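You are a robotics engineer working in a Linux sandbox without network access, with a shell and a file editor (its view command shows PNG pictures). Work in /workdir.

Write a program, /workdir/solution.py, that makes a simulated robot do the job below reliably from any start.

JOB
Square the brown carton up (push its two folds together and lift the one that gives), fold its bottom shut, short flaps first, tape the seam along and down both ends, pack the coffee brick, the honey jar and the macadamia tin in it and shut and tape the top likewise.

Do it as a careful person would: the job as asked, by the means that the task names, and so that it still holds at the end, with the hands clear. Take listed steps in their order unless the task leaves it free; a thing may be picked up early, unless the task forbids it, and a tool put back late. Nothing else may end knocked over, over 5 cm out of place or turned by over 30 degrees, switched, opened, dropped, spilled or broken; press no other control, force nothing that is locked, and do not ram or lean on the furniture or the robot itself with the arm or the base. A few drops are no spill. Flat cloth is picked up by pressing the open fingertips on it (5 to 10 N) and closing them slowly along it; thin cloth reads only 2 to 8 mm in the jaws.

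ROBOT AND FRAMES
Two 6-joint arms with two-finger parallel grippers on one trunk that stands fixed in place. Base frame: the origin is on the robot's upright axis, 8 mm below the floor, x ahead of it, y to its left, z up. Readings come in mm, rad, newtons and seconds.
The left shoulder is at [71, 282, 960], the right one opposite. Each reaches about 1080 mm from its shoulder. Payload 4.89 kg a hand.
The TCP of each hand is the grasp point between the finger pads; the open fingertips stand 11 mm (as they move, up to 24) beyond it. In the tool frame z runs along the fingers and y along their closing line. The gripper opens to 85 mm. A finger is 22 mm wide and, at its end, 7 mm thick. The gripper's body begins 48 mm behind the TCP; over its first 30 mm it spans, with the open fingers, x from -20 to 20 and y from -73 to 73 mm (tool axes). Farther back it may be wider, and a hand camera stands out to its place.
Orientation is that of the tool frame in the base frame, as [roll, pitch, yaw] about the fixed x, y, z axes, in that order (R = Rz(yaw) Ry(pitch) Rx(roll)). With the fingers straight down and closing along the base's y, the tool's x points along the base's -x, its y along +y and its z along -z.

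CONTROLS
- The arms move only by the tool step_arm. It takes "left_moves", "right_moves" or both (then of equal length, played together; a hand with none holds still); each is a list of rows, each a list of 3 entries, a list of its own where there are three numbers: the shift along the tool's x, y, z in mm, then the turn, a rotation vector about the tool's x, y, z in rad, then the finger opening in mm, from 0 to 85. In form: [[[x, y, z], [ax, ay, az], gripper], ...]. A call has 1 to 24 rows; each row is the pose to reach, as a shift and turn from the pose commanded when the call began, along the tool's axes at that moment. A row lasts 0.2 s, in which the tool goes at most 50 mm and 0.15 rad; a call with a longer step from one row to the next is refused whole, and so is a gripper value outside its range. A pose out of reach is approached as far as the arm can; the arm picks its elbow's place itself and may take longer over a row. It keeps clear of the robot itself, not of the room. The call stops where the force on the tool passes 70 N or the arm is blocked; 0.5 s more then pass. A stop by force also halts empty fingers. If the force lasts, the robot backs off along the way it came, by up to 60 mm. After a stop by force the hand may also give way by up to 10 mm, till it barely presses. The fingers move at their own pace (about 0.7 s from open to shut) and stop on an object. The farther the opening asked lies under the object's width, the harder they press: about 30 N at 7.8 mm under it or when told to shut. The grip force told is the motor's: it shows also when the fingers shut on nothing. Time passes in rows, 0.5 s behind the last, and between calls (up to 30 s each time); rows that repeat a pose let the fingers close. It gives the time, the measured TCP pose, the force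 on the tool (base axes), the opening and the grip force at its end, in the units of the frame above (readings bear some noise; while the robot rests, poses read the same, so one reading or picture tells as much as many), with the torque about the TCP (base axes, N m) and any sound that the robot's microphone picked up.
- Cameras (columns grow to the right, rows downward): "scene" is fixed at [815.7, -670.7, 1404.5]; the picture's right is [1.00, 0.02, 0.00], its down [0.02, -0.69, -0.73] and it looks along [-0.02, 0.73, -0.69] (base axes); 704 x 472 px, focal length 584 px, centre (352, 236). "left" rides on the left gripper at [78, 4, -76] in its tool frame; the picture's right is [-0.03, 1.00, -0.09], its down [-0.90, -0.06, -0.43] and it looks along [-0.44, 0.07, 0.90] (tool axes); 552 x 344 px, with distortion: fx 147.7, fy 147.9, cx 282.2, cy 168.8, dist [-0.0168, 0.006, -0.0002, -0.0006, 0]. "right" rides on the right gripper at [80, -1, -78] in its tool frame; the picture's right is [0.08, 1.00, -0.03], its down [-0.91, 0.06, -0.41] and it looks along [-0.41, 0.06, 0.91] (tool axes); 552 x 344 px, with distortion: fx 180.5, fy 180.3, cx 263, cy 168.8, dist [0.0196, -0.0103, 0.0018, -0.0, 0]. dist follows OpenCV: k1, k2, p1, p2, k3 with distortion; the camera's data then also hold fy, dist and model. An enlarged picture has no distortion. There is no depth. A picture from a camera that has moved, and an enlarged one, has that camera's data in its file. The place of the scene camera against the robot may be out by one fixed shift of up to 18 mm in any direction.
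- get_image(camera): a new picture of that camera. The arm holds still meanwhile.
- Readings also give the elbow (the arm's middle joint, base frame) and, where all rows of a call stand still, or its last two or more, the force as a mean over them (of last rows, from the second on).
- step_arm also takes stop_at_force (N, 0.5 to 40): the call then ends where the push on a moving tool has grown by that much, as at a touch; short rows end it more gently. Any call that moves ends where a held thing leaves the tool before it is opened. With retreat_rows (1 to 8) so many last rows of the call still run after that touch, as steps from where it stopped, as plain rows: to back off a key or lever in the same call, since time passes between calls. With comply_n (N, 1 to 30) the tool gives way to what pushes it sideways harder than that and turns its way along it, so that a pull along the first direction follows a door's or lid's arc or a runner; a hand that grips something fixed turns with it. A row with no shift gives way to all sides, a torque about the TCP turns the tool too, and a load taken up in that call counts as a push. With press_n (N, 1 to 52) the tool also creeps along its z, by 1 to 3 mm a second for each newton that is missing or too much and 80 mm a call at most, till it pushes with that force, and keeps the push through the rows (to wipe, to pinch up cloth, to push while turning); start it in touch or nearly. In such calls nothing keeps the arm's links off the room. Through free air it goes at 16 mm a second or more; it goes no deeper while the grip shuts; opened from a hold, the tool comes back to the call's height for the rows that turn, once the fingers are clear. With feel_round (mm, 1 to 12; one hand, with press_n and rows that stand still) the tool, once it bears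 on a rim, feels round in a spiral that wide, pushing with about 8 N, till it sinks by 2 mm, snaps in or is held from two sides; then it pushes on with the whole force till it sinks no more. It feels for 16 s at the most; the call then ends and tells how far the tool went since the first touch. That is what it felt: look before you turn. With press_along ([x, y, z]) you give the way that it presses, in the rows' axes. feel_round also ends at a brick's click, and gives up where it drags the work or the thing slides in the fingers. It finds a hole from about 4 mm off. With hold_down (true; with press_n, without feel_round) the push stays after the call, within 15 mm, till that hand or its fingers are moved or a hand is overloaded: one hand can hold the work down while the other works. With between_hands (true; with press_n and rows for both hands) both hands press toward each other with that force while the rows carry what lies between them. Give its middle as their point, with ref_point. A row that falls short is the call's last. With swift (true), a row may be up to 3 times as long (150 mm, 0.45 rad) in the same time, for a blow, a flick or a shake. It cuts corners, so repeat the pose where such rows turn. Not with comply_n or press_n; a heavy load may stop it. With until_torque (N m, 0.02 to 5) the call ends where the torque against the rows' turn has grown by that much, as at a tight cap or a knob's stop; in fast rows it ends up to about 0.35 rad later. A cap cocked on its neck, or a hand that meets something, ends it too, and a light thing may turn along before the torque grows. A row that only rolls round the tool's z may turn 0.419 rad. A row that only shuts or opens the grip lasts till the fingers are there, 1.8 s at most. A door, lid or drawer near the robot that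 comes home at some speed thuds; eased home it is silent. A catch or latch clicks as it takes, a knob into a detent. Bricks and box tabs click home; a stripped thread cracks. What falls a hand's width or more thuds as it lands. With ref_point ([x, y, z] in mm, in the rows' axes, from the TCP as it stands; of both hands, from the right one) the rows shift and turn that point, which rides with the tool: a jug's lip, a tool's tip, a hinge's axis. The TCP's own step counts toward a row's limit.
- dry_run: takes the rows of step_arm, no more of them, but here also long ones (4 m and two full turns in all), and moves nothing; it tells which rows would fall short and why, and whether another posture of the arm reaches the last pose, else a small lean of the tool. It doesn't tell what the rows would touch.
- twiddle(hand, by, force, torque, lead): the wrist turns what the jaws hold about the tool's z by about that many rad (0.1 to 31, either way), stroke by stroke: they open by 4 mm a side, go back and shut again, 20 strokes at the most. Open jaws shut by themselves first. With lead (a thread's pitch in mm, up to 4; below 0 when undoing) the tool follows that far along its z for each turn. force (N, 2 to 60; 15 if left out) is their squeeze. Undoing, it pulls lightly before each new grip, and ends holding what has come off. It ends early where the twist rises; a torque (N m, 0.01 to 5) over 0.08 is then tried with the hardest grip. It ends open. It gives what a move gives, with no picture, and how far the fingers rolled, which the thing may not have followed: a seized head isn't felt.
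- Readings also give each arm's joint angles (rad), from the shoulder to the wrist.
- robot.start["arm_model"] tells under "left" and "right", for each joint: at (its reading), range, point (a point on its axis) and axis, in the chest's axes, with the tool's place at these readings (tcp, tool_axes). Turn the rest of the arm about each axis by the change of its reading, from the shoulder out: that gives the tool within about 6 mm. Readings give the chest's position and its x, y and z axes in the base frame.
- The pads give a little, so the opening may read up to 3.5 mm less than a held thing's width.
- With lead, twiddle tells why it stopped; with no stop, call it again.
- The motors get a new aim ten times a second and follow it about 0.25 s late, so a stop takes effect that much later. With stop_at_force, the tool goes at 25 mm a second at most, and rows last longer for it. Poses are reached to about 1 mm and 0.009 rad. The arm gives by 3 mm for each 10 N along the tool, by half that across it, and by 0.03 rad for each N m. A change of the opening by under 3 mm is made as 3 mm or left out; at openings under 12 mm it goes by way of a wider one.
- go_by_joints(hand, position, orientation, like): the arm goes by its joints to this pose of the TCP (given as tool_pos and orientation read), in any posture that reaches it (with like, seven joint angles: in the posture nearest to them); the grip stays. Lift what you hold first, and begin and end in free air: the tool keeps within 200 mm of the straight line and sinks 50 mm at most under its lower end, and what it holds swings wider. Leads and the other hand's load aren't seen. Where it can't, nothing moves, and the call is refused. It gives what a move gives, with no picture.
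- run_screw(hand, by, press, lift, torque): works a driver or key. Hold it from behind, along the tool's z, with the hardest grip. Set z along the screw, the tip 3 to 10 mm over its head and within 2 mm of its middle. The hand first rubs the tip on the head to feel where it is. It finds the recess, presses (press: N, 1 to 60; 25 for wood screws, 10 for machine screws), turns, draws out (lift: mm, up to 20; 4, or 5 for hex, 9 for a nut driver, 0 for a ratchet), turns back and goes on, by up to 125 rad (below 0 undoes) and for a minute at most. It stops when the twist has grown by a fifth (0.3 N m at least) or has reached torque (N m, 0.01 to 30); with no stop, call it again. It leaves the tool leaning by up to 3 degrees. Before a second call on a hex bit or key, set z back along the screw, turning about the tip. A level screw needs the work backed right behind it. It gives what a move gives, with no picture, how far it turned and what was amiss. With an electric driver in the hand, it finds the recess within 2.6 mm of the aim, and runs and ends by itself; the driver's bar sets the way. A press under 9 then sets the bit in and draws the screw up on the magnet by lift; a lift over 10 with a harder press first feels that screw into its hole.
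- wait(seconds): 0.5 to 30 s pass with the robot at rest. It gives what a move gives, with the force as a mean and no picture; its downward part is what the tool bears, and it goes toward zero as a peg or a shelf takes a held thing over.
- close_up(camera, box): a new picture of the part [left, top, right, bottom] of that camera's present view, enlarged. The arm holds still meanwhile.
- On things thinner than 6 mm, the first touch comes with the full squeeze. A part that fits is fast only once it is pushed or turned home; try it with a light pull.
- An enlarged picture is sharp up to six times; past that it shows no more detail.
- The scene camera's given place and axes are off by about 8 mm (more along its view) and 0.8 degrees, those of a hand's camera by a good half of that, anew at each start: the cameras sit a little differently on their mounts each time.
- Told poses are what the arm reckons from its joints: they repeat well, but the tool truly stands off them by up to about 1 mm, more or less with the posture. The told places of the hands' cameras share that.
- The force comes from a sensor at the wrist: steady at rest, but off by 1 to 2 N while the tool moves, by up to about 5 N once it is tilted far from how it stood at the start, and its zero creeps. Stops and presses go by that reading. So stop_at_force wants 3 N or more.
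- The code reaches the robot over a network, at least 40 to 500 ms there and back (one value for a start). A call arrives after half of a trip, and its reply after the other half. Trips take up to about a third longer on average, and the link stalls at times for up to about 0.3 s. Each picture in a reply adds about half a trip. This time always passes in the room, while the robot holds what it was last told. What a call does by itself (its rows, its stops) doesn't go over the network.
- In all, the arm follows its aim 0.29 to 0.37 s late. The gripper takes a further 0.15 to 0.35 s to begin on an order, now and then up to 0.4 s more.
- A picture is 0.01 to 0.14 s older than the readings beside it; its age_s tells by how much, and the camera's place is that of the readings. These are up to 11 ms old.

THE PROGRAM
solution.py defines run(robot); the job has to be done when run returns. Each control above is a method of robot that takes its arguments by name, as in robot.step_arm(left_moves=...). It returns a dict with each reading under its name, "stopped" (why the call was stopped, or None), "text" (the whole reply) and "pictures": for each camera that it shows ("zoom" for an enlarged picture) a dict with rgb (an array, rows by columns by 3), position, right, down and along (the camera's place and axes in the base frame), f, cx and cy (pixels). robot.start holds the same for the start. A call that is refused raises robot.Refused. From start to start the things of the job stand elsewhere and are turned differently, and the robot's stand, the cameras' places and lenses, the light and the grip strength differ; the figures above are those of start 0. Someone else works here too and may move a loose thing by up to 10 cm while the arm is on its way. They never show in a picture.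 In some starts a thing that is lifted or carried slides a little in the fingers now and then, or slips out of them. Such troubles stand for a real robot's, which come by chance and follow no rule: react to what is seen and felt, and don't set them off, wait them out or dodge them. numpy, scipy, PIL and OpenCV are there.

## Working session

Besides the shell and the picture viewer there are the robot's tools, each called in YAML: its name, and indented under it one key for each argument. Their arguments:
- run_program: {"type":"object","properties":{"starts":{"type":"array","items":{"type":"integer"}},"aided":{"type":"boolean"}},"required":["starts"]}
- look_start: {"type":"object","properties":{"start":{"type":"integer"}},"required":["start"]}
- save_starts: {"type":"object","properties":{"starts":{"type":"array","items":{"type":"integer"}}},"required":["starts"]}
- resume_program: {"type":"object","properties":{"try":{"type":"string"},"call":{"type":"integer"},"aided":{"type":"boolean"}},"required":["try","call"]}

Start 0 reads:
time_s: 0.0
left_tool_pos: [659.2, 334.8, 1045.0]
left_orientation: [3.141, 0.0, -3.142]
left_wrist_force: [0.0, 0.0, 0.0]
left_torque: [0.0, 0.0, 0.0]
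left_grip_width: 85.1
left_gripper_force: 0.0
left_joint angles: [-0.082, 0.255, 0.0, 1.532, 1.787, 1.571, -0.082]
left_elbow: [167.1, 421.9, 1371.0]
right_tool_pos: [529.8, -182.5, 1103.0]
right_orientation: [3.142, 0.002, -3.14]
right_wrist_force: [0.0, 0.0, 0.0]
right_torque: [0.0, 0.0, 0.0]
right_grip_width: 85.1
right_gripper_force: 0.2
right_joint angles: [0.211, 0.044, 0.0, 1.628, 1.672, 1.571, 0.209]
right_elbow: [77.1, -409.0, 1385.0]
chest position: [-0.1, -0.1, 960.1]
chest axes: [[1.0, 0.0, 0.0], [0.0, 1.0, 0.0], [0.0, 0.0, 1.0]]
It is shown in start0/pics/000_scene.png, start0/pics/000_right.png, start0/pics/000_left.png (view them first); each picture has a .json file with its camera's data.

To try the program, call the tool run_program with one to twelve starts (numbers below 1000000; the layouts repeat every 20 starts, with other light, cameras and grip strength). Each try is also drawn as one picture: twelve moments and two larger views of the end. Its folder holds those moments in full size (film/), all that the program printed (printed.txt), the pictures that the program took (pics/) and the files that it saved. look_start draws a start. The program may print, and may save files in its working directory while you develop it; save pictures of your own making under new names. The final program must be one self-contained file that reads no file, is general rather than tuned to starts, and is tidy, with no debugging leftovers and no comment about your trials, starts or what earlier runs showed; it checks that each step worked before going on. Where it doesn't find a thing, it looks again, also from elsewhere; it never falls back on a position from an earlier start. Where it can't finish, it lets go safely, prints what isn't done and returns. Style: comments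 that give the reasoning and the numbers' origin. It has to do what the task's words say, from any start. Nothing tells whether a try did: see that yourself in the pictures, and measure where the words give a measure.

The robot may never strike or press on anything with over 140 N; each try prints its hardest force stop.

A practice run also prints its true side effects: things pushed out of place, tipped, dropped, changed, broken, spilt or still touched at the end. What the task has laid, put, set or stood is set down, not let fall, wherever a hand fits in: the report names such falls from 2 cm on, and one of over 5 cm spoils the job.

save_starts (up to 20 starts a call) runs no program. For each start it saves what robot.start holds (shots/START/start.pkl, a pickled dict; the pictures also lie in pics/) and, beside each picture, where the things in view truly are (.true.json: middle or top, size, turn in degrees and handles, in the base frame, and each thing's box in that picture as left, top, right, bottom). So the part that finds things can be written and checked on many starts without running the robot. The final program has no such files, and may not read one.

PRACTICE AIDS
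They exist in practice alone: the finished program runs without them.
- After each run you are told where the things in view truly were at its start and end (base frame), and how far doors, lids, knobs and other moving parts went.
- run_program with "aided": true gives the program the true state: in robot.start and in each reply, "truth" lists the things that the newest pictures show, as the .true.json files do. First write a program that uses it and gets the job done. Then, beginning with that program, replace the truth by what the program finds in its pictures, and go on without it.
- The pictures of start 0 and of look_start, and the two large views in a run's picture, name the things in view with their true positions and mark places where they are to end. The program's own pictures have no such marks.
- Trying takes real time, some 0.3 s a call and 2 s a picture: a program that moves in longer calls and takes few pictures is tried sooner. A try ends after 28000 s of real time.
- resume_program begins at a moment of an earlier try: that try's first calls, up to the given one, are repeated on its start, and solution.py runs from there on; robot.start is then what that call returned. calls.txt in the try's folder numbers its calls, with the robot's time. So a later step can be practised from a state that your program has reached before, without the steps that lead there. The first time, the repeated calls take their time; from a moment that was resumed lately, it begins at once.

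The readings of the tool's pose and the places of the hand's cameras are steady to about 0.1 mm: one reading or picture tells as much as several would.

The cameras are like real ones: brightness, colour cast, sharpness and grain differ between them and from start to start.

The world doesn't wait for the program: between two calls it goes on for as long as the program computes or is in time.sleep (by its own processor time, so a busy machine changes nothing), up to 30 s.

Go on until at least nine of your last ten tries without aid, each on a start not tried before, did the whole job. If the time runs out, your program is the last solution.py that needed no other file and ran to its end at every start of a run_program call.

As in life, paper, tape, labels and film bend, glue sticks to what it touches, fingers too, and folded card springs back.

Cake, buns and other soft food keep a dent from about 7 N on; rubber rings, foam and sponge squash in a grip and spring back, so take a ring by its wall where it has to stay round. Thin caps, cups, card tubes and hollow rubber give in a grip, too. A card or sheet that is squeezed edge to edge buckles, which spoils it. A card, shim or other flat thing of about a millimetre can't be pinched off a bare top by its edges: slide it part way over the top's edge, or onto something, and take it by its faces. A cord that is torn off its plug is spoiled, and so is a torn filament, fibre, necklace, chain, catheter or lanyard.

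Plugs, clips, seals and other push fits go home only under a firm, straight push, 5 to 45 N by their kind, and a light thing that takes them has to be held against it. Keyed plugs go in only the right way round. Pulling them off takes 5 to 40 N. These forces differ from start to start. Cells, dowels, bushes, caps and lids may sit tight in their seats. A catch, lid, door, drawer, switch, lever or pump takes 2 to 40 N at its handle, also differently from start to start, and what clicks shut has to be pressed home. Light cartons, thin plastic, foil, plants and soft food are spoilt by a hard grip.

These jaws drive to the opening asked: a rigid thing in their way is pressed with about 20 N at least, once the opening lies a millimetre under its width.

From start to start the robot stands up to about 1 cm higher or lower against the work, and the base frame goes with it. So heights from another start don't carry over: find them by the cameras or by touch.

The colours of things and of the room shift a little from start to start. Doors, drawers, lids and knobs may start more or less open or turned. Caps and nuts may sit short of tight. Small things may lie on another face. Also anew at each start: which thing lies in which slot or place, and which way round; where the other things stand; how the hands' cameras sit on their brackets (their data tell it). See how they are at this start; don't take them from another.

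```bash
cd /workdir; ls -laR . | head -50; cat start0/pics/*.json; nproc; free -g; python3 -c "import cv2, scipy, numpy; print(cv2.__version__, scipy.__version__, numpy.__version__)"
```

```text
.:
total 16
drwxr-xr-x  4 agent agent 4096 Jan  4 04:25 .
drwxr-xr-x 22 root  root  4096 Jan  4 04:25 ..
drwxr-xr-x  2 agent agent 4096 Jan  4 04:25 pics
drwxr-xr-x  3 agent agent 4096 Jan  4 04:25 start0

./pics:
total 8
drwxr-xr-x 2 agent agent 4096 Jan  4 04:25 .
drwxr-xr-x 4 agent agent 4096 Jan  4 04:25 ..

./start0:
total 12
drwxr-xr-x 3 agent agent 4096 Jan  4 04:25 .
drwxr-xr-x 4 agent agent 4096 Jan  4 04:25 ..
drwxr-xr-x 2 agent agent 4096 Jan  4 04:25 pics

./start0/pics:
total 1020
drwxr-xr-x 2 agent agent   4096 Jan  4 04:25 .
drwxr-xr-x 3 agent agent   4096 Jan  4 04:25 ..
-rw-r--r-- 1 agent agent    275 Jan  1  1970 000_left.json
-rw-r--r-- 1 agent agent 250199 Jan  1  1970 000_left.png
-rw-r--r-- 1 agent agent    272 Jan  1  1970 000_right.json
-rw-r--r-- 1 agent agent 288990 Jan  1  1970 000_right.png
-rw-r--r-- 1 agent agent    196 Jan  1  1970 000_scene.json
-rw-r--r-- 1 agent agent 477719 Jan  1  1970 000_scene.png
{"position": [581.5, 340.7, 1121.9], "right": [0.0282, 0.9956, 0.0895], "down": [0.8983, -0.0645, 0.4346], "along": [0.4384, 0.0682, -0.8961], "f": 147.7, "cx": 282.2, "cy": 168.8, "fy": 147.9, "dist": [-0.0168, 0.006, -0.0002, -0.0006, 0], "model": "radial", "age_s": 0.034}{"position": [449.1, -183.7, 1181.4], "right": [-0.0827, 0.9961, 0.0294], "down": [0.9073, 0.0629, 0.4158], "along": [0.4123, 0.0611, -0.909], "f": 180.5, "cx": 263.0, "cy": 168.8, "fy": 180.3, "dist": [0.0196, -0.0103, 0.0018, -0.0, 0], "model": "radial", "age_s": 0.031}{"position": [815.7, -670.7, 1404.5], "right": [0.9997, 0.0235, 0.0], "down": [0.0162, -0.6877, -0.7258], "along":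 [-0.0171, 0.7256, -0.6879], "f": 583.7, "cx": 352.0, "cy": 236.0, "age_s": 0.086}2
               total        used        free      shared  buff/cache   available
Mem:               3           0           3           0           0           3
Swap:              0           0           0
4.12.0 1.16.1 2.3.5
```

View /workdir/start0/pics/000_scene.png

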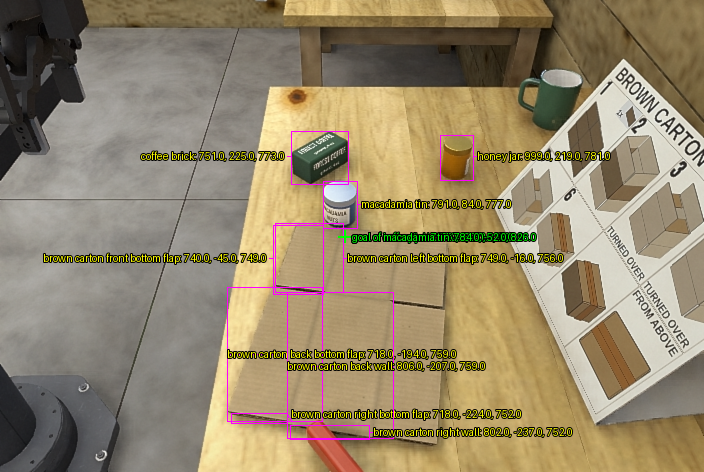

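View /workdir/start0/pics/000_right.png

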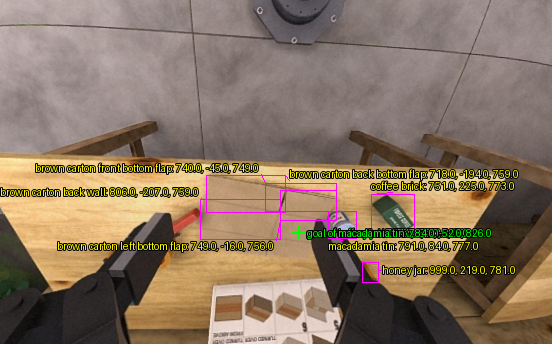

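View /workdir/start0/pics/000_left.png

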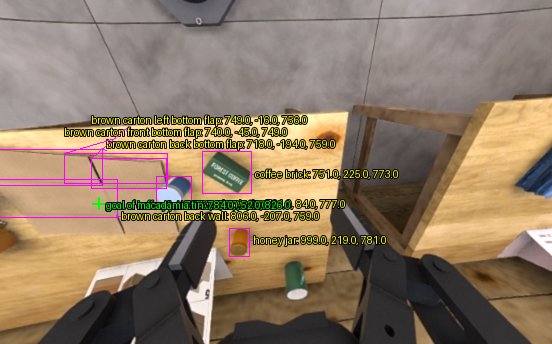

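save_starts:
  starts: [0,1,2,3,4,5,6,7,8,9,10,11,12,13,14,15,16,17,18,19]

```text
shots/0: start.pkl, pics/000_scene.true.json, pics/000_right.true.json, pics/000_left.true.json
shots/1: start.pkl, pics/000_scene.true.json, pics/000_right.true.json, pics/000_left.true.json
shots/2: start.pkl, pics/000_scene.true.json, pics/000_right.true.json, pics/000_left.true.json
shots/3: start.pkl, pics/000_scene.true.json, pics/000_right.true.json, pics/000_left.true.json
shots/4: start.pkl, pics/000_scene.true.json, pics/000_right.true.json, pics/000_left.true.json
shots/5: start.pkl, pics/000_scene.true.json, pics/000_right.true.json, pics/000_left.true.json
shots/6: start.pkl, pics/000_scene.true.json, pics/000_right.true.json, pics/000_left.true.json
shots/7: start.pkl, pics/000_scene.true.json, pics/000_right.true.json, pics/000_left.true.json
shots/8: start.pkl, pics/000_scene.true.json, pics/000_right.true.json, pics/000_left.true.json
shots/9: start.pkl, pics/000_scene.true.json, pics/000_right.true.json, pics/000_left.true.json
shots/10: start.pkl, pics/000_scene.true.json, pics/000_right.true.json, pics/000_left.true.json
shots/11: start.pkl, pics/000_scene.true.json, pics/000_right.true.json, pics/000_left.true.json
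shots/12: start.pkl, pics/000_scene.true.json, pics/000_right.true.json, pics/000_left.true.json
shots/13: start.pkl, pics/000_scene.true.json, pics/000_right.true.json, pics/000_left.true.json
shots/14: start.pkl, pics/000_scene.true.json, pics/000_right.true.json, pics/000_left.true.json
shots/15: start.pkl, pics/000_scene.true.json, pics/000_right.true.json, pics/000_left.true.json
shots/16: start.pkl, pics/000_scene.true.json, pics/000_right.true.json, pics/000_left.true.json
shots/17: start.pkl, pics/000_scene.true.json, pics/000_right.true.json, pics/000_left.true.json
shots/18: start.pkl, pics/000_scene.true.json, pics/000_right.true.json, pics/000_left.true.json
shots/19: start.pkl, pics/000_scene.true.json, pics/000_right.true.json, pics/000_left.true.json
```

```bash
cd /workdir; ls -R shots/0; cat shots/0/pics/000_scene.true.json; echo; cat shots/0/pics/000_right.true.json; echo; python3 -c "
import pickle
s=pickle.load(open('shots/0/start.pkl','rb'))
for k,v in s.items():
    if k=='pictures':
        for c,p in v.items():
            print(c,{kk:(vv if kk!='rgb' else vv.shape) for kk,vv in p.items()})
    else: print(k,':',v)
"
```

```text
shots/0:
pics
start.pkl

shots/0/pics:
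000_left.json
000_left.png
000_left.true.json
000_right.json
000_right.png
000_right.true.json
000_scene.json
000_scene.png
000_scene.true.json
{"time_s": 0.0, "things": [{"name": "coffee brick", "centre": [751.0, 225.0, 773.0], "size": [100.0, 50.0, 50.0], "yaw": 48.0, "tilt": 0, "foot_top_z": [748.0, 798.0], "box": [291, 131, 348, 184]}, {"name": "brown carton inside", "top": [784.0, -52.0, 826.0], "size": [198.0, 138.0], "yaw": -98.0}, {"name": "honey jar", "centre": [999.0, 219.0, 781.0], "size": [51.0, 51.0, 66.0], "yaw": 106.0, "tilt": 0, "foot_top_z": [748.0, 814.0], "box": [440, 135, 473, 180]}, {"name": "macadamia tin", "centre": [791.0, 84.0, 777.0], "size": [55.0, 55.0, 58.0], "yaw": -27.0, "tilt": 0, "foot_top_z": [748.0, 806.0], "box": [323, 181, 357, 228]}, {"name": "brown carton back bottom flap", "centre": [718.0, -194.0, 759.0], "handles": [[684.0, -223.0, 759.0]], "moves": "turns", "axis": [-0.15, -0.99, 0.0], "pivot": [756.0, -199.0, 759.0], "now": 0.0, "shut_open": [90.0, 0.0], "box": [227, 287, 322, 421]}, {"name": "brown carton right bottom flap", "centre": [718.0, -224.0, 752.0], "handles": [[692.0, -196.0, 751.0]], "moves": "turns", "axis": [0.15, 0.99, -0.03], "pivot": [756.0, -230.0, 752.0], "now": -0.0, "shut_open": [90.0, 0.0], "box": [231, 413, 287, 423]}, {"name": "brown carton front bottom flap", "centre": [740.0, -45.0, 749.0], "handles": [[716.0, -7.0, 749.0]], "moves": "turns", "axis": [0.15, 0.99, 0.0], "pivot": [778.0, -51.0, 749.0], "now": 0.0, "shut_open": [90.0, 0.0], "box": [273, 225, 323, 294]}, {"name": "brown carton back wall", "centre": [806.0, -207.0, 759.0], "moves": "turns", "axis": [-0.99, 0.15, 0.0], "pivot": [791.0, -311.0, 757.0], "now": 178.0, "shut_open": [90.0, 0.0], "box": [287, 292, 393, 438]}, {"name": "brown carton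 left bottom flap", "centre": [749.0, -16.0, 756.0], "handles": [[716.0, -36.0, 757.0]], "moves": "turns", "axis": [-0.15, -0.99, 0.03], "pivot": [786.0, -22.0, 756.0], "now": 0.0, "shut_open": [90.0, 0.0], "box": [275, 223, 343, 292]}, {"name": "brown carton right wall", "centre": [802.0, -237.0, 752.0], "moves": "turns", "axis": [-0.99, 0.15, 0.0], "pivot": [813.0, -162.0, 751.0], "now": 2.0, "shut_open": [90.0, 0.0], "box": [290, 425, 369, 439]}]}
{"time_s": 0.0, "things": [{"name": "coffee brick", "centre": [751.0, 225.0, 773.0], "size": [100.0, 50.0, 50.0], "yaw": 48.0, "tilt": 0, "foot_top_z": [748.0, 798.0], "box": [371, 194, 414, 235]}, {"name": "brown carton inside", "top": [784.0, -52.0, 826.0], "size": [198.0, 138.0], "yaw": -98.0}, {"name": "honey jar", "centre": [999.0, 219.0, 781.0], "size": [51.0, 51.0, 66.0], "yaw": 106.0, "tilt": 0, "foot_top_z": [748.0, 814.0], "box": [362, 262, 378, 282]}, {"name": "macadamia tin", "centre": [791.0, 84.0, 777.0], "size": [55.0, 55.0, 58.0], "yaw": -27.0, "tilt": 0, "foot_top_z": [748.0, 806.0], "box": [328, 211, 356, 238]}, {"name": "brown carton back bottom flap", "centre": [718.0, -194.0, 759.0], "handles": [[684.0, -223.0, 759.0]], "moves": "turns", "axis": [-0.15, -0.99, 0.0], "pivot": [756.0, -199.0, 759.0], "now": 0.0, "shut_open": [90.0, 0.0], "box": [206, 175, 285, 212]}, {"name": "brown carton right bottom flap", "centre": [718.0, -224.0, 752.0], "handles": [[692.0, -196.0, 751.0]], "moves": "turns", "axis": [0.15, 0.99, -0.03], "pivot": [756.0, -230.0, 752.0], "now": -0.0, "shut_open": [90.0, 0.0]}, {"name": "brown carton front bottom flap", "centre": [740.0, -45.0, 749.0], "handles": [[716.0, -7.0, 749.0]], "moves": "turns", "axis": [0.15, 0.99, 0.0], "pivot": [778.0, -51.0, 749.0], "now": 0.0, "shut_open":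 [90.0, 0.0], "box": [265, 183, 336, 211]}, {"name": "brown carton back wall", "centre": [806.0, -207.0, 759.0], "moves": "turns", "axis": [-0.99, 0.15, 0.0], "pivot": [791.0, -311.0, 757.0], "now": 178.0, "shut_open": [90.0, 0.0], "box": [200, 199, 280, 239]}, {"name": "brown carton left bottom flap", "centre": [749.0, -16.0, 756.0], "handles": [[716.0, -36.0, 757.0]], "moves": "turns", "axis": [-0.15, -0.99, 0.03], "pivot": [786.0, -22.0, 756.0], "now": 0.0, "shut_open": [90.0, 0.0], "box": [280, 190, 336, 220]}, {"name": "brown carton right wall", "centre": [802.0, -237.0, 752.0], "moves": "turns", "axis": [-0.99, 0.15, 0.0], "pivot": [813.0, -162.0, 751.0], "now": 2.0, "shut_open": [90.0, 0.0]}]}
stopped : None
text : time_s: 0.0
left_tool_pos: [659.2, 334.8, 1045.0]
left_orientation: [3.141, 0.0, -3.142]
left_wrist_force: [0.0, 0.0, 0.0]
left_torque: [0.0, 0.0, 0.0]
left_grip_width: 85.1
left_gripper_force: 0.0
left_joint angles: [-0.082, 0.255, 0.0, 1.532, 1.787, 1.571, -0.082]
left_elbow: [167.1, 421.9, 1371.0]
right_tool_pos: [529.8, -182.5, 1103.0]
right_orientation: [3.142, 0.002, -3.14]
right_wrist_force: [0.0, 0.0, 0.0]
right_torque: [0.0, 0.0, 0.0]
right_grip_width: 85.1
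right_gripper_force: 0.2
right_joint angles: [0.211, 0.044, 0.0, 1.628, 1.672, 1.571, 0.209]
right_elbow: [77.1, -409.0, 1385.0]
chest position: [-0.1, -0.1, 960.1]
chest axes: [[1.0, 0.0, 0.0], [0.0, 1.0, 0.0], [0.0, 0.0, 1.0]]
time_s : 0.0
left_tool_pos : [659.2, 334.8, 1045.0]
left_orientation : [3.141, 0.0, -3.142]
left_wrist_force : [0.0, 0.0, 0.0]
left_torque : [0.0, 0.0, 0.0]
left_grip_width : 85.1
left_gripper_force : 0.0
left_joint angles : [-0.082, 0.255, 0.0, 1.532, 1.787, 1.571, -0.082]
left_elbow : [167.1, 421.9, 1371.0]
right_tool_pos : [529.8, -182.5, 1103.0]
right_orientation : [3.142, 0.002, -3.14]
right_wrist_force : [0.0, 0.0, 0.0]
right_torque : [0.0, 0.0, 0.0]
right_grip_width : 85.1
right_gripper_force : 0.2
right_joint angles : [0.211, 0.044, 0.0, 1.628, 1.672, 1.571, 0.209]
right_elbow : [77.1, -409.0, 1385.0]
chest position : [-0.1, -0.1, 960.1]
chest axes : [[1.0, 0.0, 0.0], [0.0, 1.0, 0.0], [0.0, 0.0, 1.0]]
scene {'position': array([ 815.7, -670.7, 1404.5]), 'right': array([0.9997, 0.0235, 0.    ]), 'down': array([ 0.0162, -0.6877, -0.7258]), 'along': array([-0.0171,  0.7256, -0.6879]), 'f': 583.7, 'cx': 352.0, 'cy': 236.0, 'age_s': 0.086, 'rgb': (472, 704, 3)}
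right {'position': array([ 449.1, -183.7, 1181.4]), 'right': array([-0.0827,  0.9961,  0.0294]), 'down': array([0.9073, 0.0629, 0.4158]), 'along': array([ 0.4123,  0.0611, -0.909 ]), 'f': 180.5, 'cx': 263.0, 'cy': 168.8, 'fy': 180.3, 'dist': array([ 0.0196, -0.0103,  0.0018, -0.    ,  0.    ]), 'model': 'radial', 'age_s': 0.031, 'rgb': (344, 552, 3)}
left {'position': array([ 581.5,  340.7, 1121.9]), 'right': array([0.0282, 0.9956, 0.0895]), 'down': array([ 0.8983, -0.0645,  0.4346]), 'along': array([ 0.4384,  0.0682, -0.8961]), 'f': 147.7, 'cx': 282.2, 'cy': 168.8, 'fy': 147.9, 'dist': array([-0.0168,  0.006 , -0.0002, -0.0006,  0.    ]), 'model': 'radial', 'age_s': 0.034, 'rgb': (344, 552, 3)}
arm_model : {'left': {'at': [-0.08186, 0.25517, 0.0, 1.53257, 1.78792, 1.5708, -0.08221], 'range': [[-2.96706, 2.96706], [-1.65806, 1.95477], [0.0, 0.0], [0.03491, 2.86234], [-1.15192, 4.76475], [-2.96706, 2.96706], [-3.05433, 3.05433]], 'point': [[60.0, 420.0, 0.0], [71.3, 282.5, 0.0], [71.3, 282.5, 0.0], [167.5, 421.8, 411.2], [549.0, 453.1, 326.9], [559.4, 326.5, 326.9], [659.1, 334.7, 226.9]], 'axis': [[0.0, 0.0, -1.0], [-0.0817, 0.9967, 0.0], [0.0, 0.0, 0.0], [-0.0817, 0.9967, 0.0], [0.0817, -0.9967, 0.0], [0.9967, 0.0817, 0.0003], [-0.0003, 0.0, 1.0]], 'slides': [False, False, False, False, False, False, False], 'tcp': [659.1, 334.7, 84.9], 'tool_axes': [[-1.0, 0.0004, -0.0003], [0.0004, 1.0, 0.0], [0.0003, 0.0, -1.0]]}, 'right': {'at': [0.21084, 0.04398, 0.0, 1.62787, 1.6729, 1.5708, 0.20979], 'range': [[-2.96706, 2.96706], [-1.65806, 1.95477], [0.0, 0.0], [0.03491, 2.86234], [-1.15192, 4.76475], [-2.96706, 2.96706], [-3.05433, 3.05433]], 'point': [[60.0, -420.0, 0.0], [31.1, -285.1, 0.0], [31.1, -285.1, 0.0], [76.8, -409.2, 424.6], [458.2, -327.6, 385.0], [431.6, -203.4,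 385.0], [529.5, -182.5, 285.1]], 'axis': [[0.0, 0.0, 1.0], [-0.2093, 0.9779, 0.0], [0.0, 0.0, 0.0], [-0.2093, 0.9779, 0.0], [0.2093, -0.9779, 0.0], [-0.9779, -0.2093, -0.0009], [0.0009, 0.0003, -1.0]], 'slides': [False, False, False, False, False, False, False], 'tcp': [529.6, -182.4, 143.1], 'tool_axes': [[-1.0, -0.001, -0.0009], [-0.001, 1.0, 0.0003], [0.0009, 0.0003, -1.0]]}}
```

```bash
cd /workdir; mkdir -p view; python3 -c "
from PIL import Image
for b in range(0,20,4):
    W=Image.new('RGB',(1408,944))
    for i in range(4):
        W.paste(Image.open(f'shots/{b+i}/pics/000_scene.png'),((i%2)*704,(i//2)*472))
    W.save(f'view/m{b}.png')
"
```

```text
(no output)
```

View /workdir/view/m0.png

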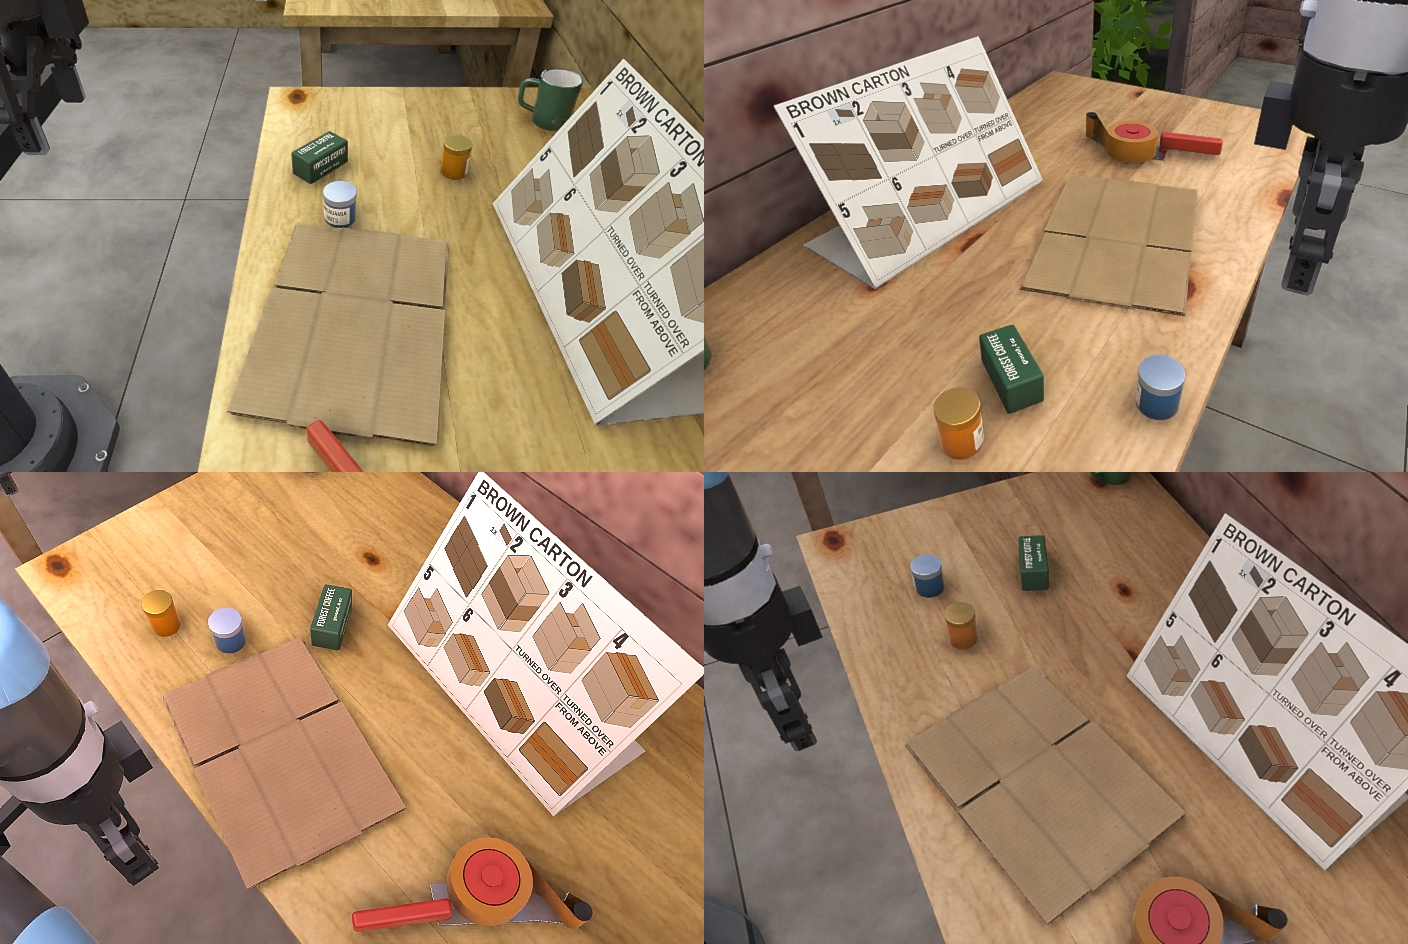

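View /workdir/view/m4.png

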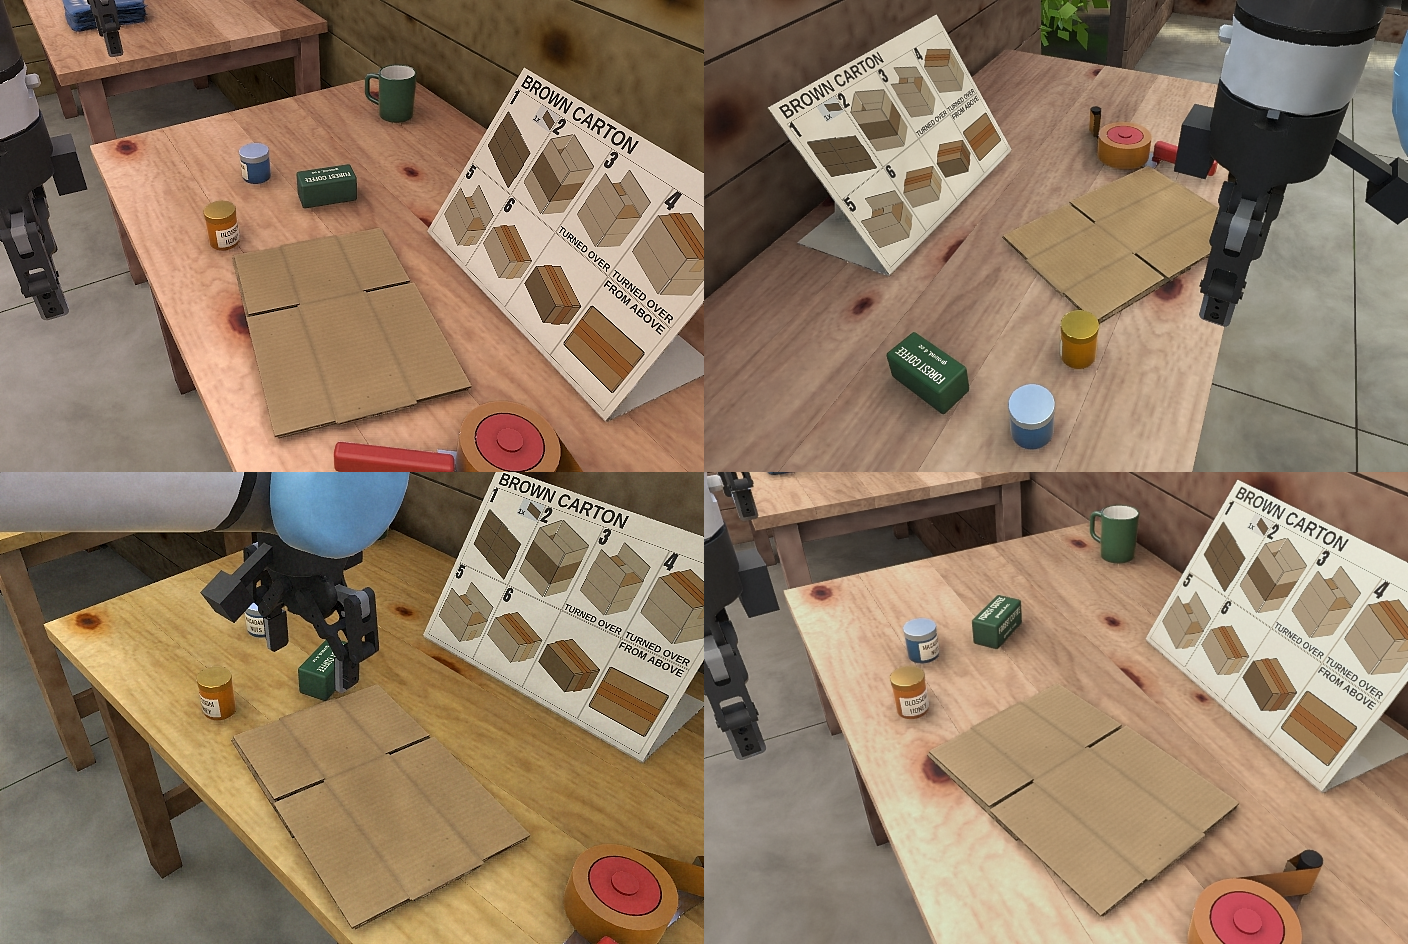

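View /workdir/view/m8.png

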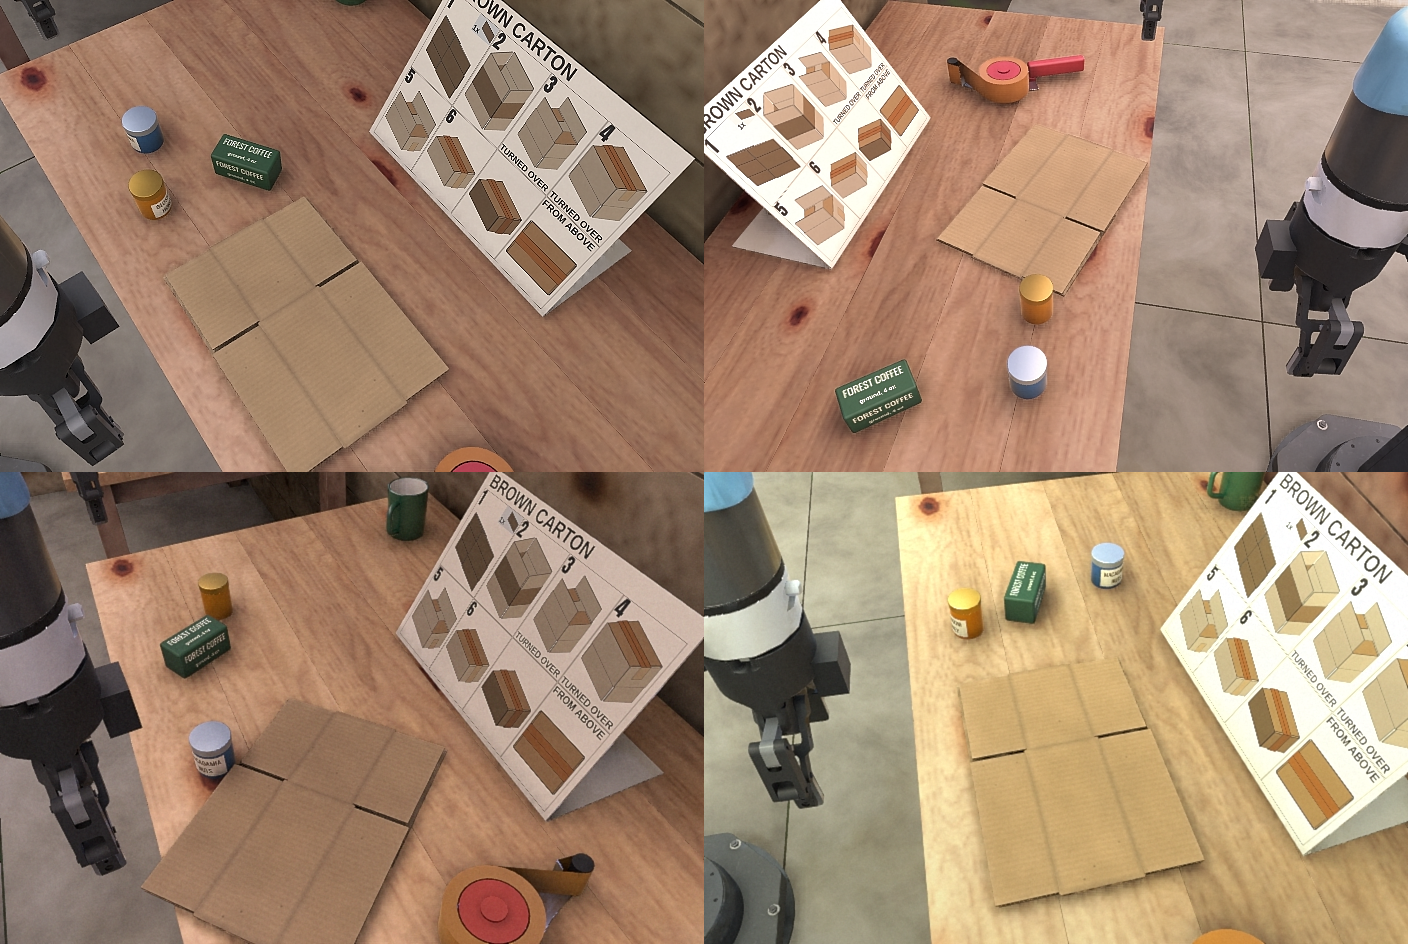

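```bash
cd /workdir; python3 -c "
import json,pickle
for s in range(20):
    d={}
    for c in ['scene','left','right']:
        for t in json.load(open(f'shots/{s}/pics/000_{c}.true.json'))['things']:
            d.setdefault(t['name'],t)
    st=pickle.load(open(f'shots/{s}/start.pkl','rb'))
    print('==',s,'cam',st['pictures']['scene']['position'],round(st['pictures']['scene']['f']),'L',st['left_tool_pos'],'R',st['right_tool_pos'])
    if s==1:
        for n,t in d.items(): print('   ',n,{k:v for k,v in t.items() if k not in('name','box')})
    else:
        print('   ', '; '.join(f\"{n.replace('brown carton','')}:{t.get('centre',t.get('top'))} {t.get('yaw','')} {t.get('size','')}\" for n,t in d.items() if 'flap' not in n and 'wall' not in n))
"
```

```text
== 0 cam [ 815.7 -670.7 1404.5] 584 L [659.2, 334.8, 1045.0] R [529.8, -182.5, 1103.0]
    coffee brick:[751.0, 225.0, 773.0] 48.0 [100.0, 50.0, 50.0];  inside:[784.0, -52.0, 826.0] -98.0 [198.0, 138.0]; honey jar:[999.0, 219.0, 781.0] 106.0 [51.0, 51.0, 66.0]; macadamia tin:[791.0, 84.0, 777.0] -27.0 [55.0, 55.0, 58.0]
== 1 cam [ 603.5  649.  1348.4] 578 L [576.5, 206.1, 1064.6] R [619.0, -291.3, 1063.7]
    brown carton {'centre': [833.0, -103.0, 748.0], 'size': [210.0, 101.0, 4.0], 'yaw': -79.0, 'tilt': 0, 'foot_top_z': [746.0, 750.0]}
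    coffee brick {'centre': [865.0, 186.0, 771.0], 'size': [100.0, 50.0, 50.0], 'yaw': -40.0, 'tilt': 0, 'foot_top_z': [746.0, 796.0]}
    brown carton inside {'top': [790.0, -111.0, 825.0], 'size': [198.0, 138.0], 'yaw': -79.0}
    honey jar {'centre': [874.0, 291.0, 779.0], 'size': [51.0, 51.0, 66.0], 'yaw': -46.0, 'tilt': 0, 'foot_top_z': [746.0, 812.0]}
    macadamia tin {'centre': [683.0, 143.0, 775.0], 'size': [55.0, 55.0, 58.0], 'yaw': 77.0, 'tilt': 0, 'foot_top_z': [746.0, 804.0]}
    brown carton back bottom flap {'centre': [774.0, -267.0, 757.0], 'handles': [[751.0, -306.0, 757.0]], 'moves': 'turns', 'axis': [0.18, -0.98, 0.0], 'pivot': [811.0, -260.0, 757.0], 'now': 0.0, 'shut_open': [90.0, 0.0]}
    brown carton front bottom flap {'centre': [746.0, -119.0, 748.0], 'handles': [[711.0, -91.0, 748.0]], 'moves': 'turns', 'axis': [-0.18, 0.98, 0.0], 'pivot': [784.0, -112.0, 748.0], 'now': 0.0, 'shut_open': [90.0, 0.0]}
    brown carton left bottom flap {'centre': [744.0, -89.0, 755.0], 'handles': [[720.0, -118.0, 755.0]], 'moves': 'turns', 'axis': [0.18, -0.98, 0.03], 'pivot': [782.0, -82.0, 755.0], 'now': 0.0, 'shut_open': [90.0, 0.0]}
    brown carton back wall {'centre': [861.0, -250.0, 757.0], 'moves': 'turns', 'axis': [-0.98, -0.18, 0.0], 'pivot': [880.0, -354.0, 755.0], 'now': 178.0, 'shut_open': [90.0, 0.0]}
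    brown carton left wall {'centre': [828.0, -73.0, 755.0], 'moves': 'turns', 'axis': [-0.98, -0.18, 0.0], 'pivot': [842.0, -147.0, 756.0], 'now': 2.0, 'shut_open': [90.0, 0.0]}
== 2 cam [ 590.4 -424.7 1645.5] 648 L [651.6, 466.4, 1014.5] R [541.2, -147.7, 1071.1]
    :[781.0, 54.0, 736.0] -100.0 [210.0, 101.0, 4.0]; coffee brick:[982.0, 121.0, 759.0] 39.0 [100.0, 50.0, 50.0];  inside:[737.0, 62.0, 812.0] -100.0 [198.0, 138.0]; honey jar:[755.0, 301.0, 767.0] 167.0 [51.0, 51.0, 66.0]; macadamia tin:[825.0, 204.0, 763.0] 177.0 [55.0, 55.0, 58.0]
== 3 cam [ 594.4 -734.6 1589.1] 648 L [634.1, 202.3, 1075.6] R [567.4, -269.2, 1067.4]
    :[818.0, -220.0, 735.0] -81.0 [210.0, 101.0, 4.0]; coffee brick:[1037.0, 107.0, 758.0] 65.0 [100.0, 50.0, 50.0];  inside:[774.0, -227.0, 812.0] -81.0 [198.0, 138.0]; honey jar:[850.0, 18.0, 766.0] 121.0 [51.0, 51.0, 66.0]; macadamia tin:[850.0, 164.0, 762.0] -151.0 [55.0, 55.0, 58.0]
== 4 cam [ 590.9 -720.5 1415.3] 648 L [660.7, 331.3, 1038.9] R [520.6, -206.8, 1033.7]
    :[855.0, -32.0, 746.0] -99.0 [210.0, 101.0, 4.0]; coffee brick:[953.0, 181.0, 769.0] 170.0 [100.0, 50.0, 50.0];  inside:[811.0, -25.0, 823.0] -99.0 [198.0, 138.0]; honey jar:[748.0, 138.0, 777.0] 25.0 [51.0, 51.0, 66.0]; macadamia tin:[861.0, 304.0, 773.0] -116.0 [55.0, 55.0, 58.0]
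== 5 cam [ 575.4  525.9 1381.9] 570 L [604.2, 180.5, 1085.4] R [659.6, -288.9, 1065.2]
    :[837.0, -157.0, 744.0] -117.0 [210.0, 101.0, 4.0]; coffee brick:[933.0, 181.0, 767.0] -12.0 [100.0, 50.0, 50.0];  inside:[797.0, -137.0, 820.0] -117.0 [198.0, 138.0]; honey jar:[774.0, 53.0, 775.0] 77.0 [51.0, 51.0, 66.0]; macadamia tin:[779.0, 184.0, 771.0] 48.0 [55.0, 55.0, 58.0]; red tape gun:[859.0, -468.0, 771.0] -8.0 [307.0, 125.0, 58.0]
== 6 cam [ 269.8 -713.5 1395. ] 648 L [613.6, 133.0, 1034.1] R [593.5, -333.5, 1023.5]
    :[734.0, -231.0, 732.0] -106.0 [210.0, 101.0, 4.0]; coffee brick:[839.0, -98.0, 755.0] -164.0 [100.0, 50.0, 50.0];  inside:[691.0, -219.0, 809.0] -106.0 [198.0, 138.0]; honey jar:[672.0, -31.0, 763.0] -94.0 [51.0, 51.0, 66.0]; macadamia tin:[862.0, 92.0, 759.0] -62.0 [55.0, 55.0, 58.0]
== 7 cam [ 457.4 -842.5 1375.6] 648 L [558.1, 52.5, 1055.6] R [462.2, -380.0, 1047.3]
    :[813.0, -268.0, 736.0] -81.0 [210.0, 101.0, 4.0]; coffee brick:[913.0, 44.0, 760.0] 34.0 [100.0, 50.0, 50.0];  inside:[769.0, -275.0, 813.0] -81.0 [198.0, 138.0]; honey jar:[696.0, -78.0, 768.0] 5.0 [51.0, 51.0, 66.0]; macadamia tin:[770.0, 51.0, 764.0] 33.0 [55.0, 55.0, 58.0]
== 8 cam [ 556.1 -585.8 1608.3] 648 L [669.7, 202.6, 1030.3] R [502.3, -329.9, 1099.0]
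    :[754.0, -182.0, 749.0] -92.0 [210.0, 101.0, 4.0]; coffee brick:[840.0, 13.0, 772.0] -58.0 [100.0, 50.0, 50.0];  inside:[709.0, -181.0, 825.0] -92.0 [198.0, 138.0]; honey jar:[685.0, 43.0, 780.0] 38.0 [51.0, 51.0, 66.0]; macadamia tin:[739.0, 168.0, 776.0] -112.0 [55.0, 55.0, 58.0]
== 9 cam [ 744.3  472.4 1501.4] 579 L [538.5, 156.2, 1045.5] R [647.2, -441.2, 1019.0]
    :[833.0, -221.0, 733.0] -114.0 [210.0, 101.0, 4.0]; coffee brick:[1003.0, 125.0, 756.0] -148.0 [100.0, 50.0, 50.0];  inside:[792.0, -203.0, 810.0] -114.0 [198.0, 138.0]; honey jar:[801.0, -45.0, 764.0] 7.0 [51.0, 51.0, 66.0]; macadamia tin:[802.0, 78.0, 760.0] 44.0 [55.0, 55.0, 58.0]; red tape gun:[893.0, -651.0, 760.0] 17.0 [307.0, 125.0, 58.0]
== 10 cam [ 614.1 -714.5 1435.9] 647 L [679.8, 217.7, 994.6] R [578.0, -353.8, 1021.0]
    coffee brick:[763.0, 131.0, 766.0] 23.0 [100.0, 50.0, 50.0];  inside:[823.0, -157.0, 819.0] -142.0 [198.0, 138.0]; honey jar:[832.0, 236.0, 774.0] -178.0 [51.0, 51.0, 66.0]; macadamia tin:[715.0, -101.0, 770.0] -47.0 [55.0, 55.0, 58.0]; red tape gun:[874.0, -502.0, 770.0] 30.0 [307.0, 125.0, 58.0]
== 11 cam [ 757.6 -683.9 1456.8] 643 L [612.8, 216.5, 1070.4] R [591.5, -323.0, 1000.1]
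    :[839.0, -120.0, 734.0] -87.0 [210.0, 101.0, 4.0]; coffee brick:[837.0, 145.0, 757.0] 69.0 [100.0, 50.0, 50.0];  inside:[794.0, -122.0, 811.0] -87.0 [198.0, 138.0]; honey jar:[736.0, 98.0, 765.0] -69.0 [51.0, 51.0, 66.0]; macadamia tin:[984.0, 182.0, 761.0] 29.0 [55.0, 55.0, 58.0]
== 12 cam [ 584.  -987.2 1749.6] 648 L [554.3, 85.5, 1075.0] R [602.1, -344.8, 995.4]
    coffee brick:[800.0, -57.0, 770.0] -178.0 [100.0, 50.0, 50.0];  inside:[706.0, -227.0, 824.0] -99.0 [198.0, 138.0]; honey jar:[754.0, 122.0, 778.0] 65.0 [51.0, 51.0, 66.0]; macadamia tin:[926.0, -14.0, 774.0] -179.0 [55.0, 55.0, 58.0]; red tape gun:[841.0, -594.0, 774.0] 54.0 [307.0, 125.0, 58.0]
== 13 cam [ 526.5 -893.  1848.4] 648 L [607.3, 185.8, 1005.9] R [567.4, -228.3, 990.8]
    :[752.0, -128.0, 735.0] -87.0 [210.0, 101.0, 4.0]; coffee brick:[953.0, 42.0, 759.0] -153.0 [100.0, 50.0, 50.0];  inside:[708.0, -130.0, 812.0] -87.0 [198.0, 138.0]; honey jar:[845.0, 182.0, 767.0] -132.0 [51.0, 51.0, 66.0]; macadamia tin:[808.0, 29.0, 763.0] -158.0 [55.0, 55.0, 58.0]
== 14 cam [ 765.6  587.7 1356.7] 613 L [585.8, 166.0, 1028.6] R [614.6, -385.0, 1006.3]
    :[819.0, -189.0, 746.0] -87.0 [210.0, 101.0, 4.0]; coffee brick:[965.0, 106.0, 770.0] -7.0 [100.0, 50.0, 50.0];  inside:[774.0, -192.0, 823.0] -87.0 [198.0, 138.0]; honey jar:[836.0, 44.0, 778.0] -82.0 [51.0, 51.0, 66.0]; macadamia tin:[788.0, 129.0, 774.0] 11.0 [55.0, 55.0, 58.0]
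== 15 cam [ 654.9  580.3 1500.9] 511 L [566.7, 284.5, 1079.2] R [663.0, -178.0, 1008.6]
    :[835.0, -37.0, 732.0] -69.0 [210.0, 101.0, 4.0]; coffee brick:[948.0, 333.0, 755.0] -58.0 [100.0, 50.0, 50.0];  inside:[793.0, -53.0, 809.0] -69.0 [198.0, 138.0]; honey jar:[823.0, 227.0, 763.0] -124.0 [51.0, 51.0, 66.0]; macadamia tin:[690.0, 325.0, 759.0] 37.0 [55.0, 55.0, 58.0]
== 16 cam [ 664.6  541.  1508.4] 579 L [522.5, 203.9, 1021.0] R [567.4, -274.7, 1017.3]
    :[775.0, -93.0, 743.0] -97.0 [210.0, 101.0, 4.0]; coffee brick:[1018.0, 64.0, 766.0] -81.0 [100.0, 50.0, 50.0];  inside:[731.0, -88.0, 820.0] -97.0 [198.0, 138.0]; honey jar:[888.0, 73.0, 774.0] -94.0 [51.0, 51.0, 66.0]; macadamia tin:[715.0, 173.0, 770.0] -65.0 [55.0, 55.0, 58.0]; red tape gun:[768.0, -560.0, 770.0] -40.0 [307.0, 125.0, 58.0]
== 17 cam [ 677.6 -678.1 1496.8] 648 L [655.6, 200.1, 1022.6] R [582.0, -296.9, 985.9]
    coffee brick:[956.0, -23.0, 760.0] -11.0 [100.0, 50.0, 50.0];  inside:[822.0, -143.0, 813.0] -105.0 [198.0, 138.0]; honey jar:[705.0, 13.0, 768.0] 91.0 [51.0, 51.0, 66.0]; macadamia tin:[772.0, 186.0, 764.0] 93.0 [55.0, 55.0, 58.0]
== 18 cam [ 474.2  628.9 1308.3] 618 L [562.6, 202.9, 1081.2] R [585.0, -240.0, 1041.9]
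    :[748.0, -56.0, 744.0] -65.0 [210.0, 101.0, 4.0]; coffee brick:[809.0, 165.0, 767.0] -49.0 [100.0, 50.0, 50.0];  inside:[708.0, -74.0, 820.0] -65.0 [198.0, 138.0]; honey jar:[671.0, 242.0, 775.0] -78.0 [51.0, 51.0, 66.0]; macadamia tin:[937.0, 145.0, 771.0] -46.0 [55.0, 55.0, 58.0]
== 19 cam [ 378.3 -808.4 1348.1] 646 L [537.0, 160.4, 1046.2] R [579.6, -274.5, 1008.3]
    :[738.0, -194.0, 732.0] -92.0 [210.0, 101.0, 4.0]; coffee brick:[838.0, 93.0, 756.0] -88.0 [100.0, 50.0, 50.0];  inside:[693.0, -192.0, 809.0] -92.0 [198.0, 138.0]; honey jar:[811.0, -26.0, 764.0] -7.0 [51.0, 51.0, 66.0]; macadamia tin:[746.0, 201.0, 760.0] -76.0 [55.0, 55.0, 58.0]
```

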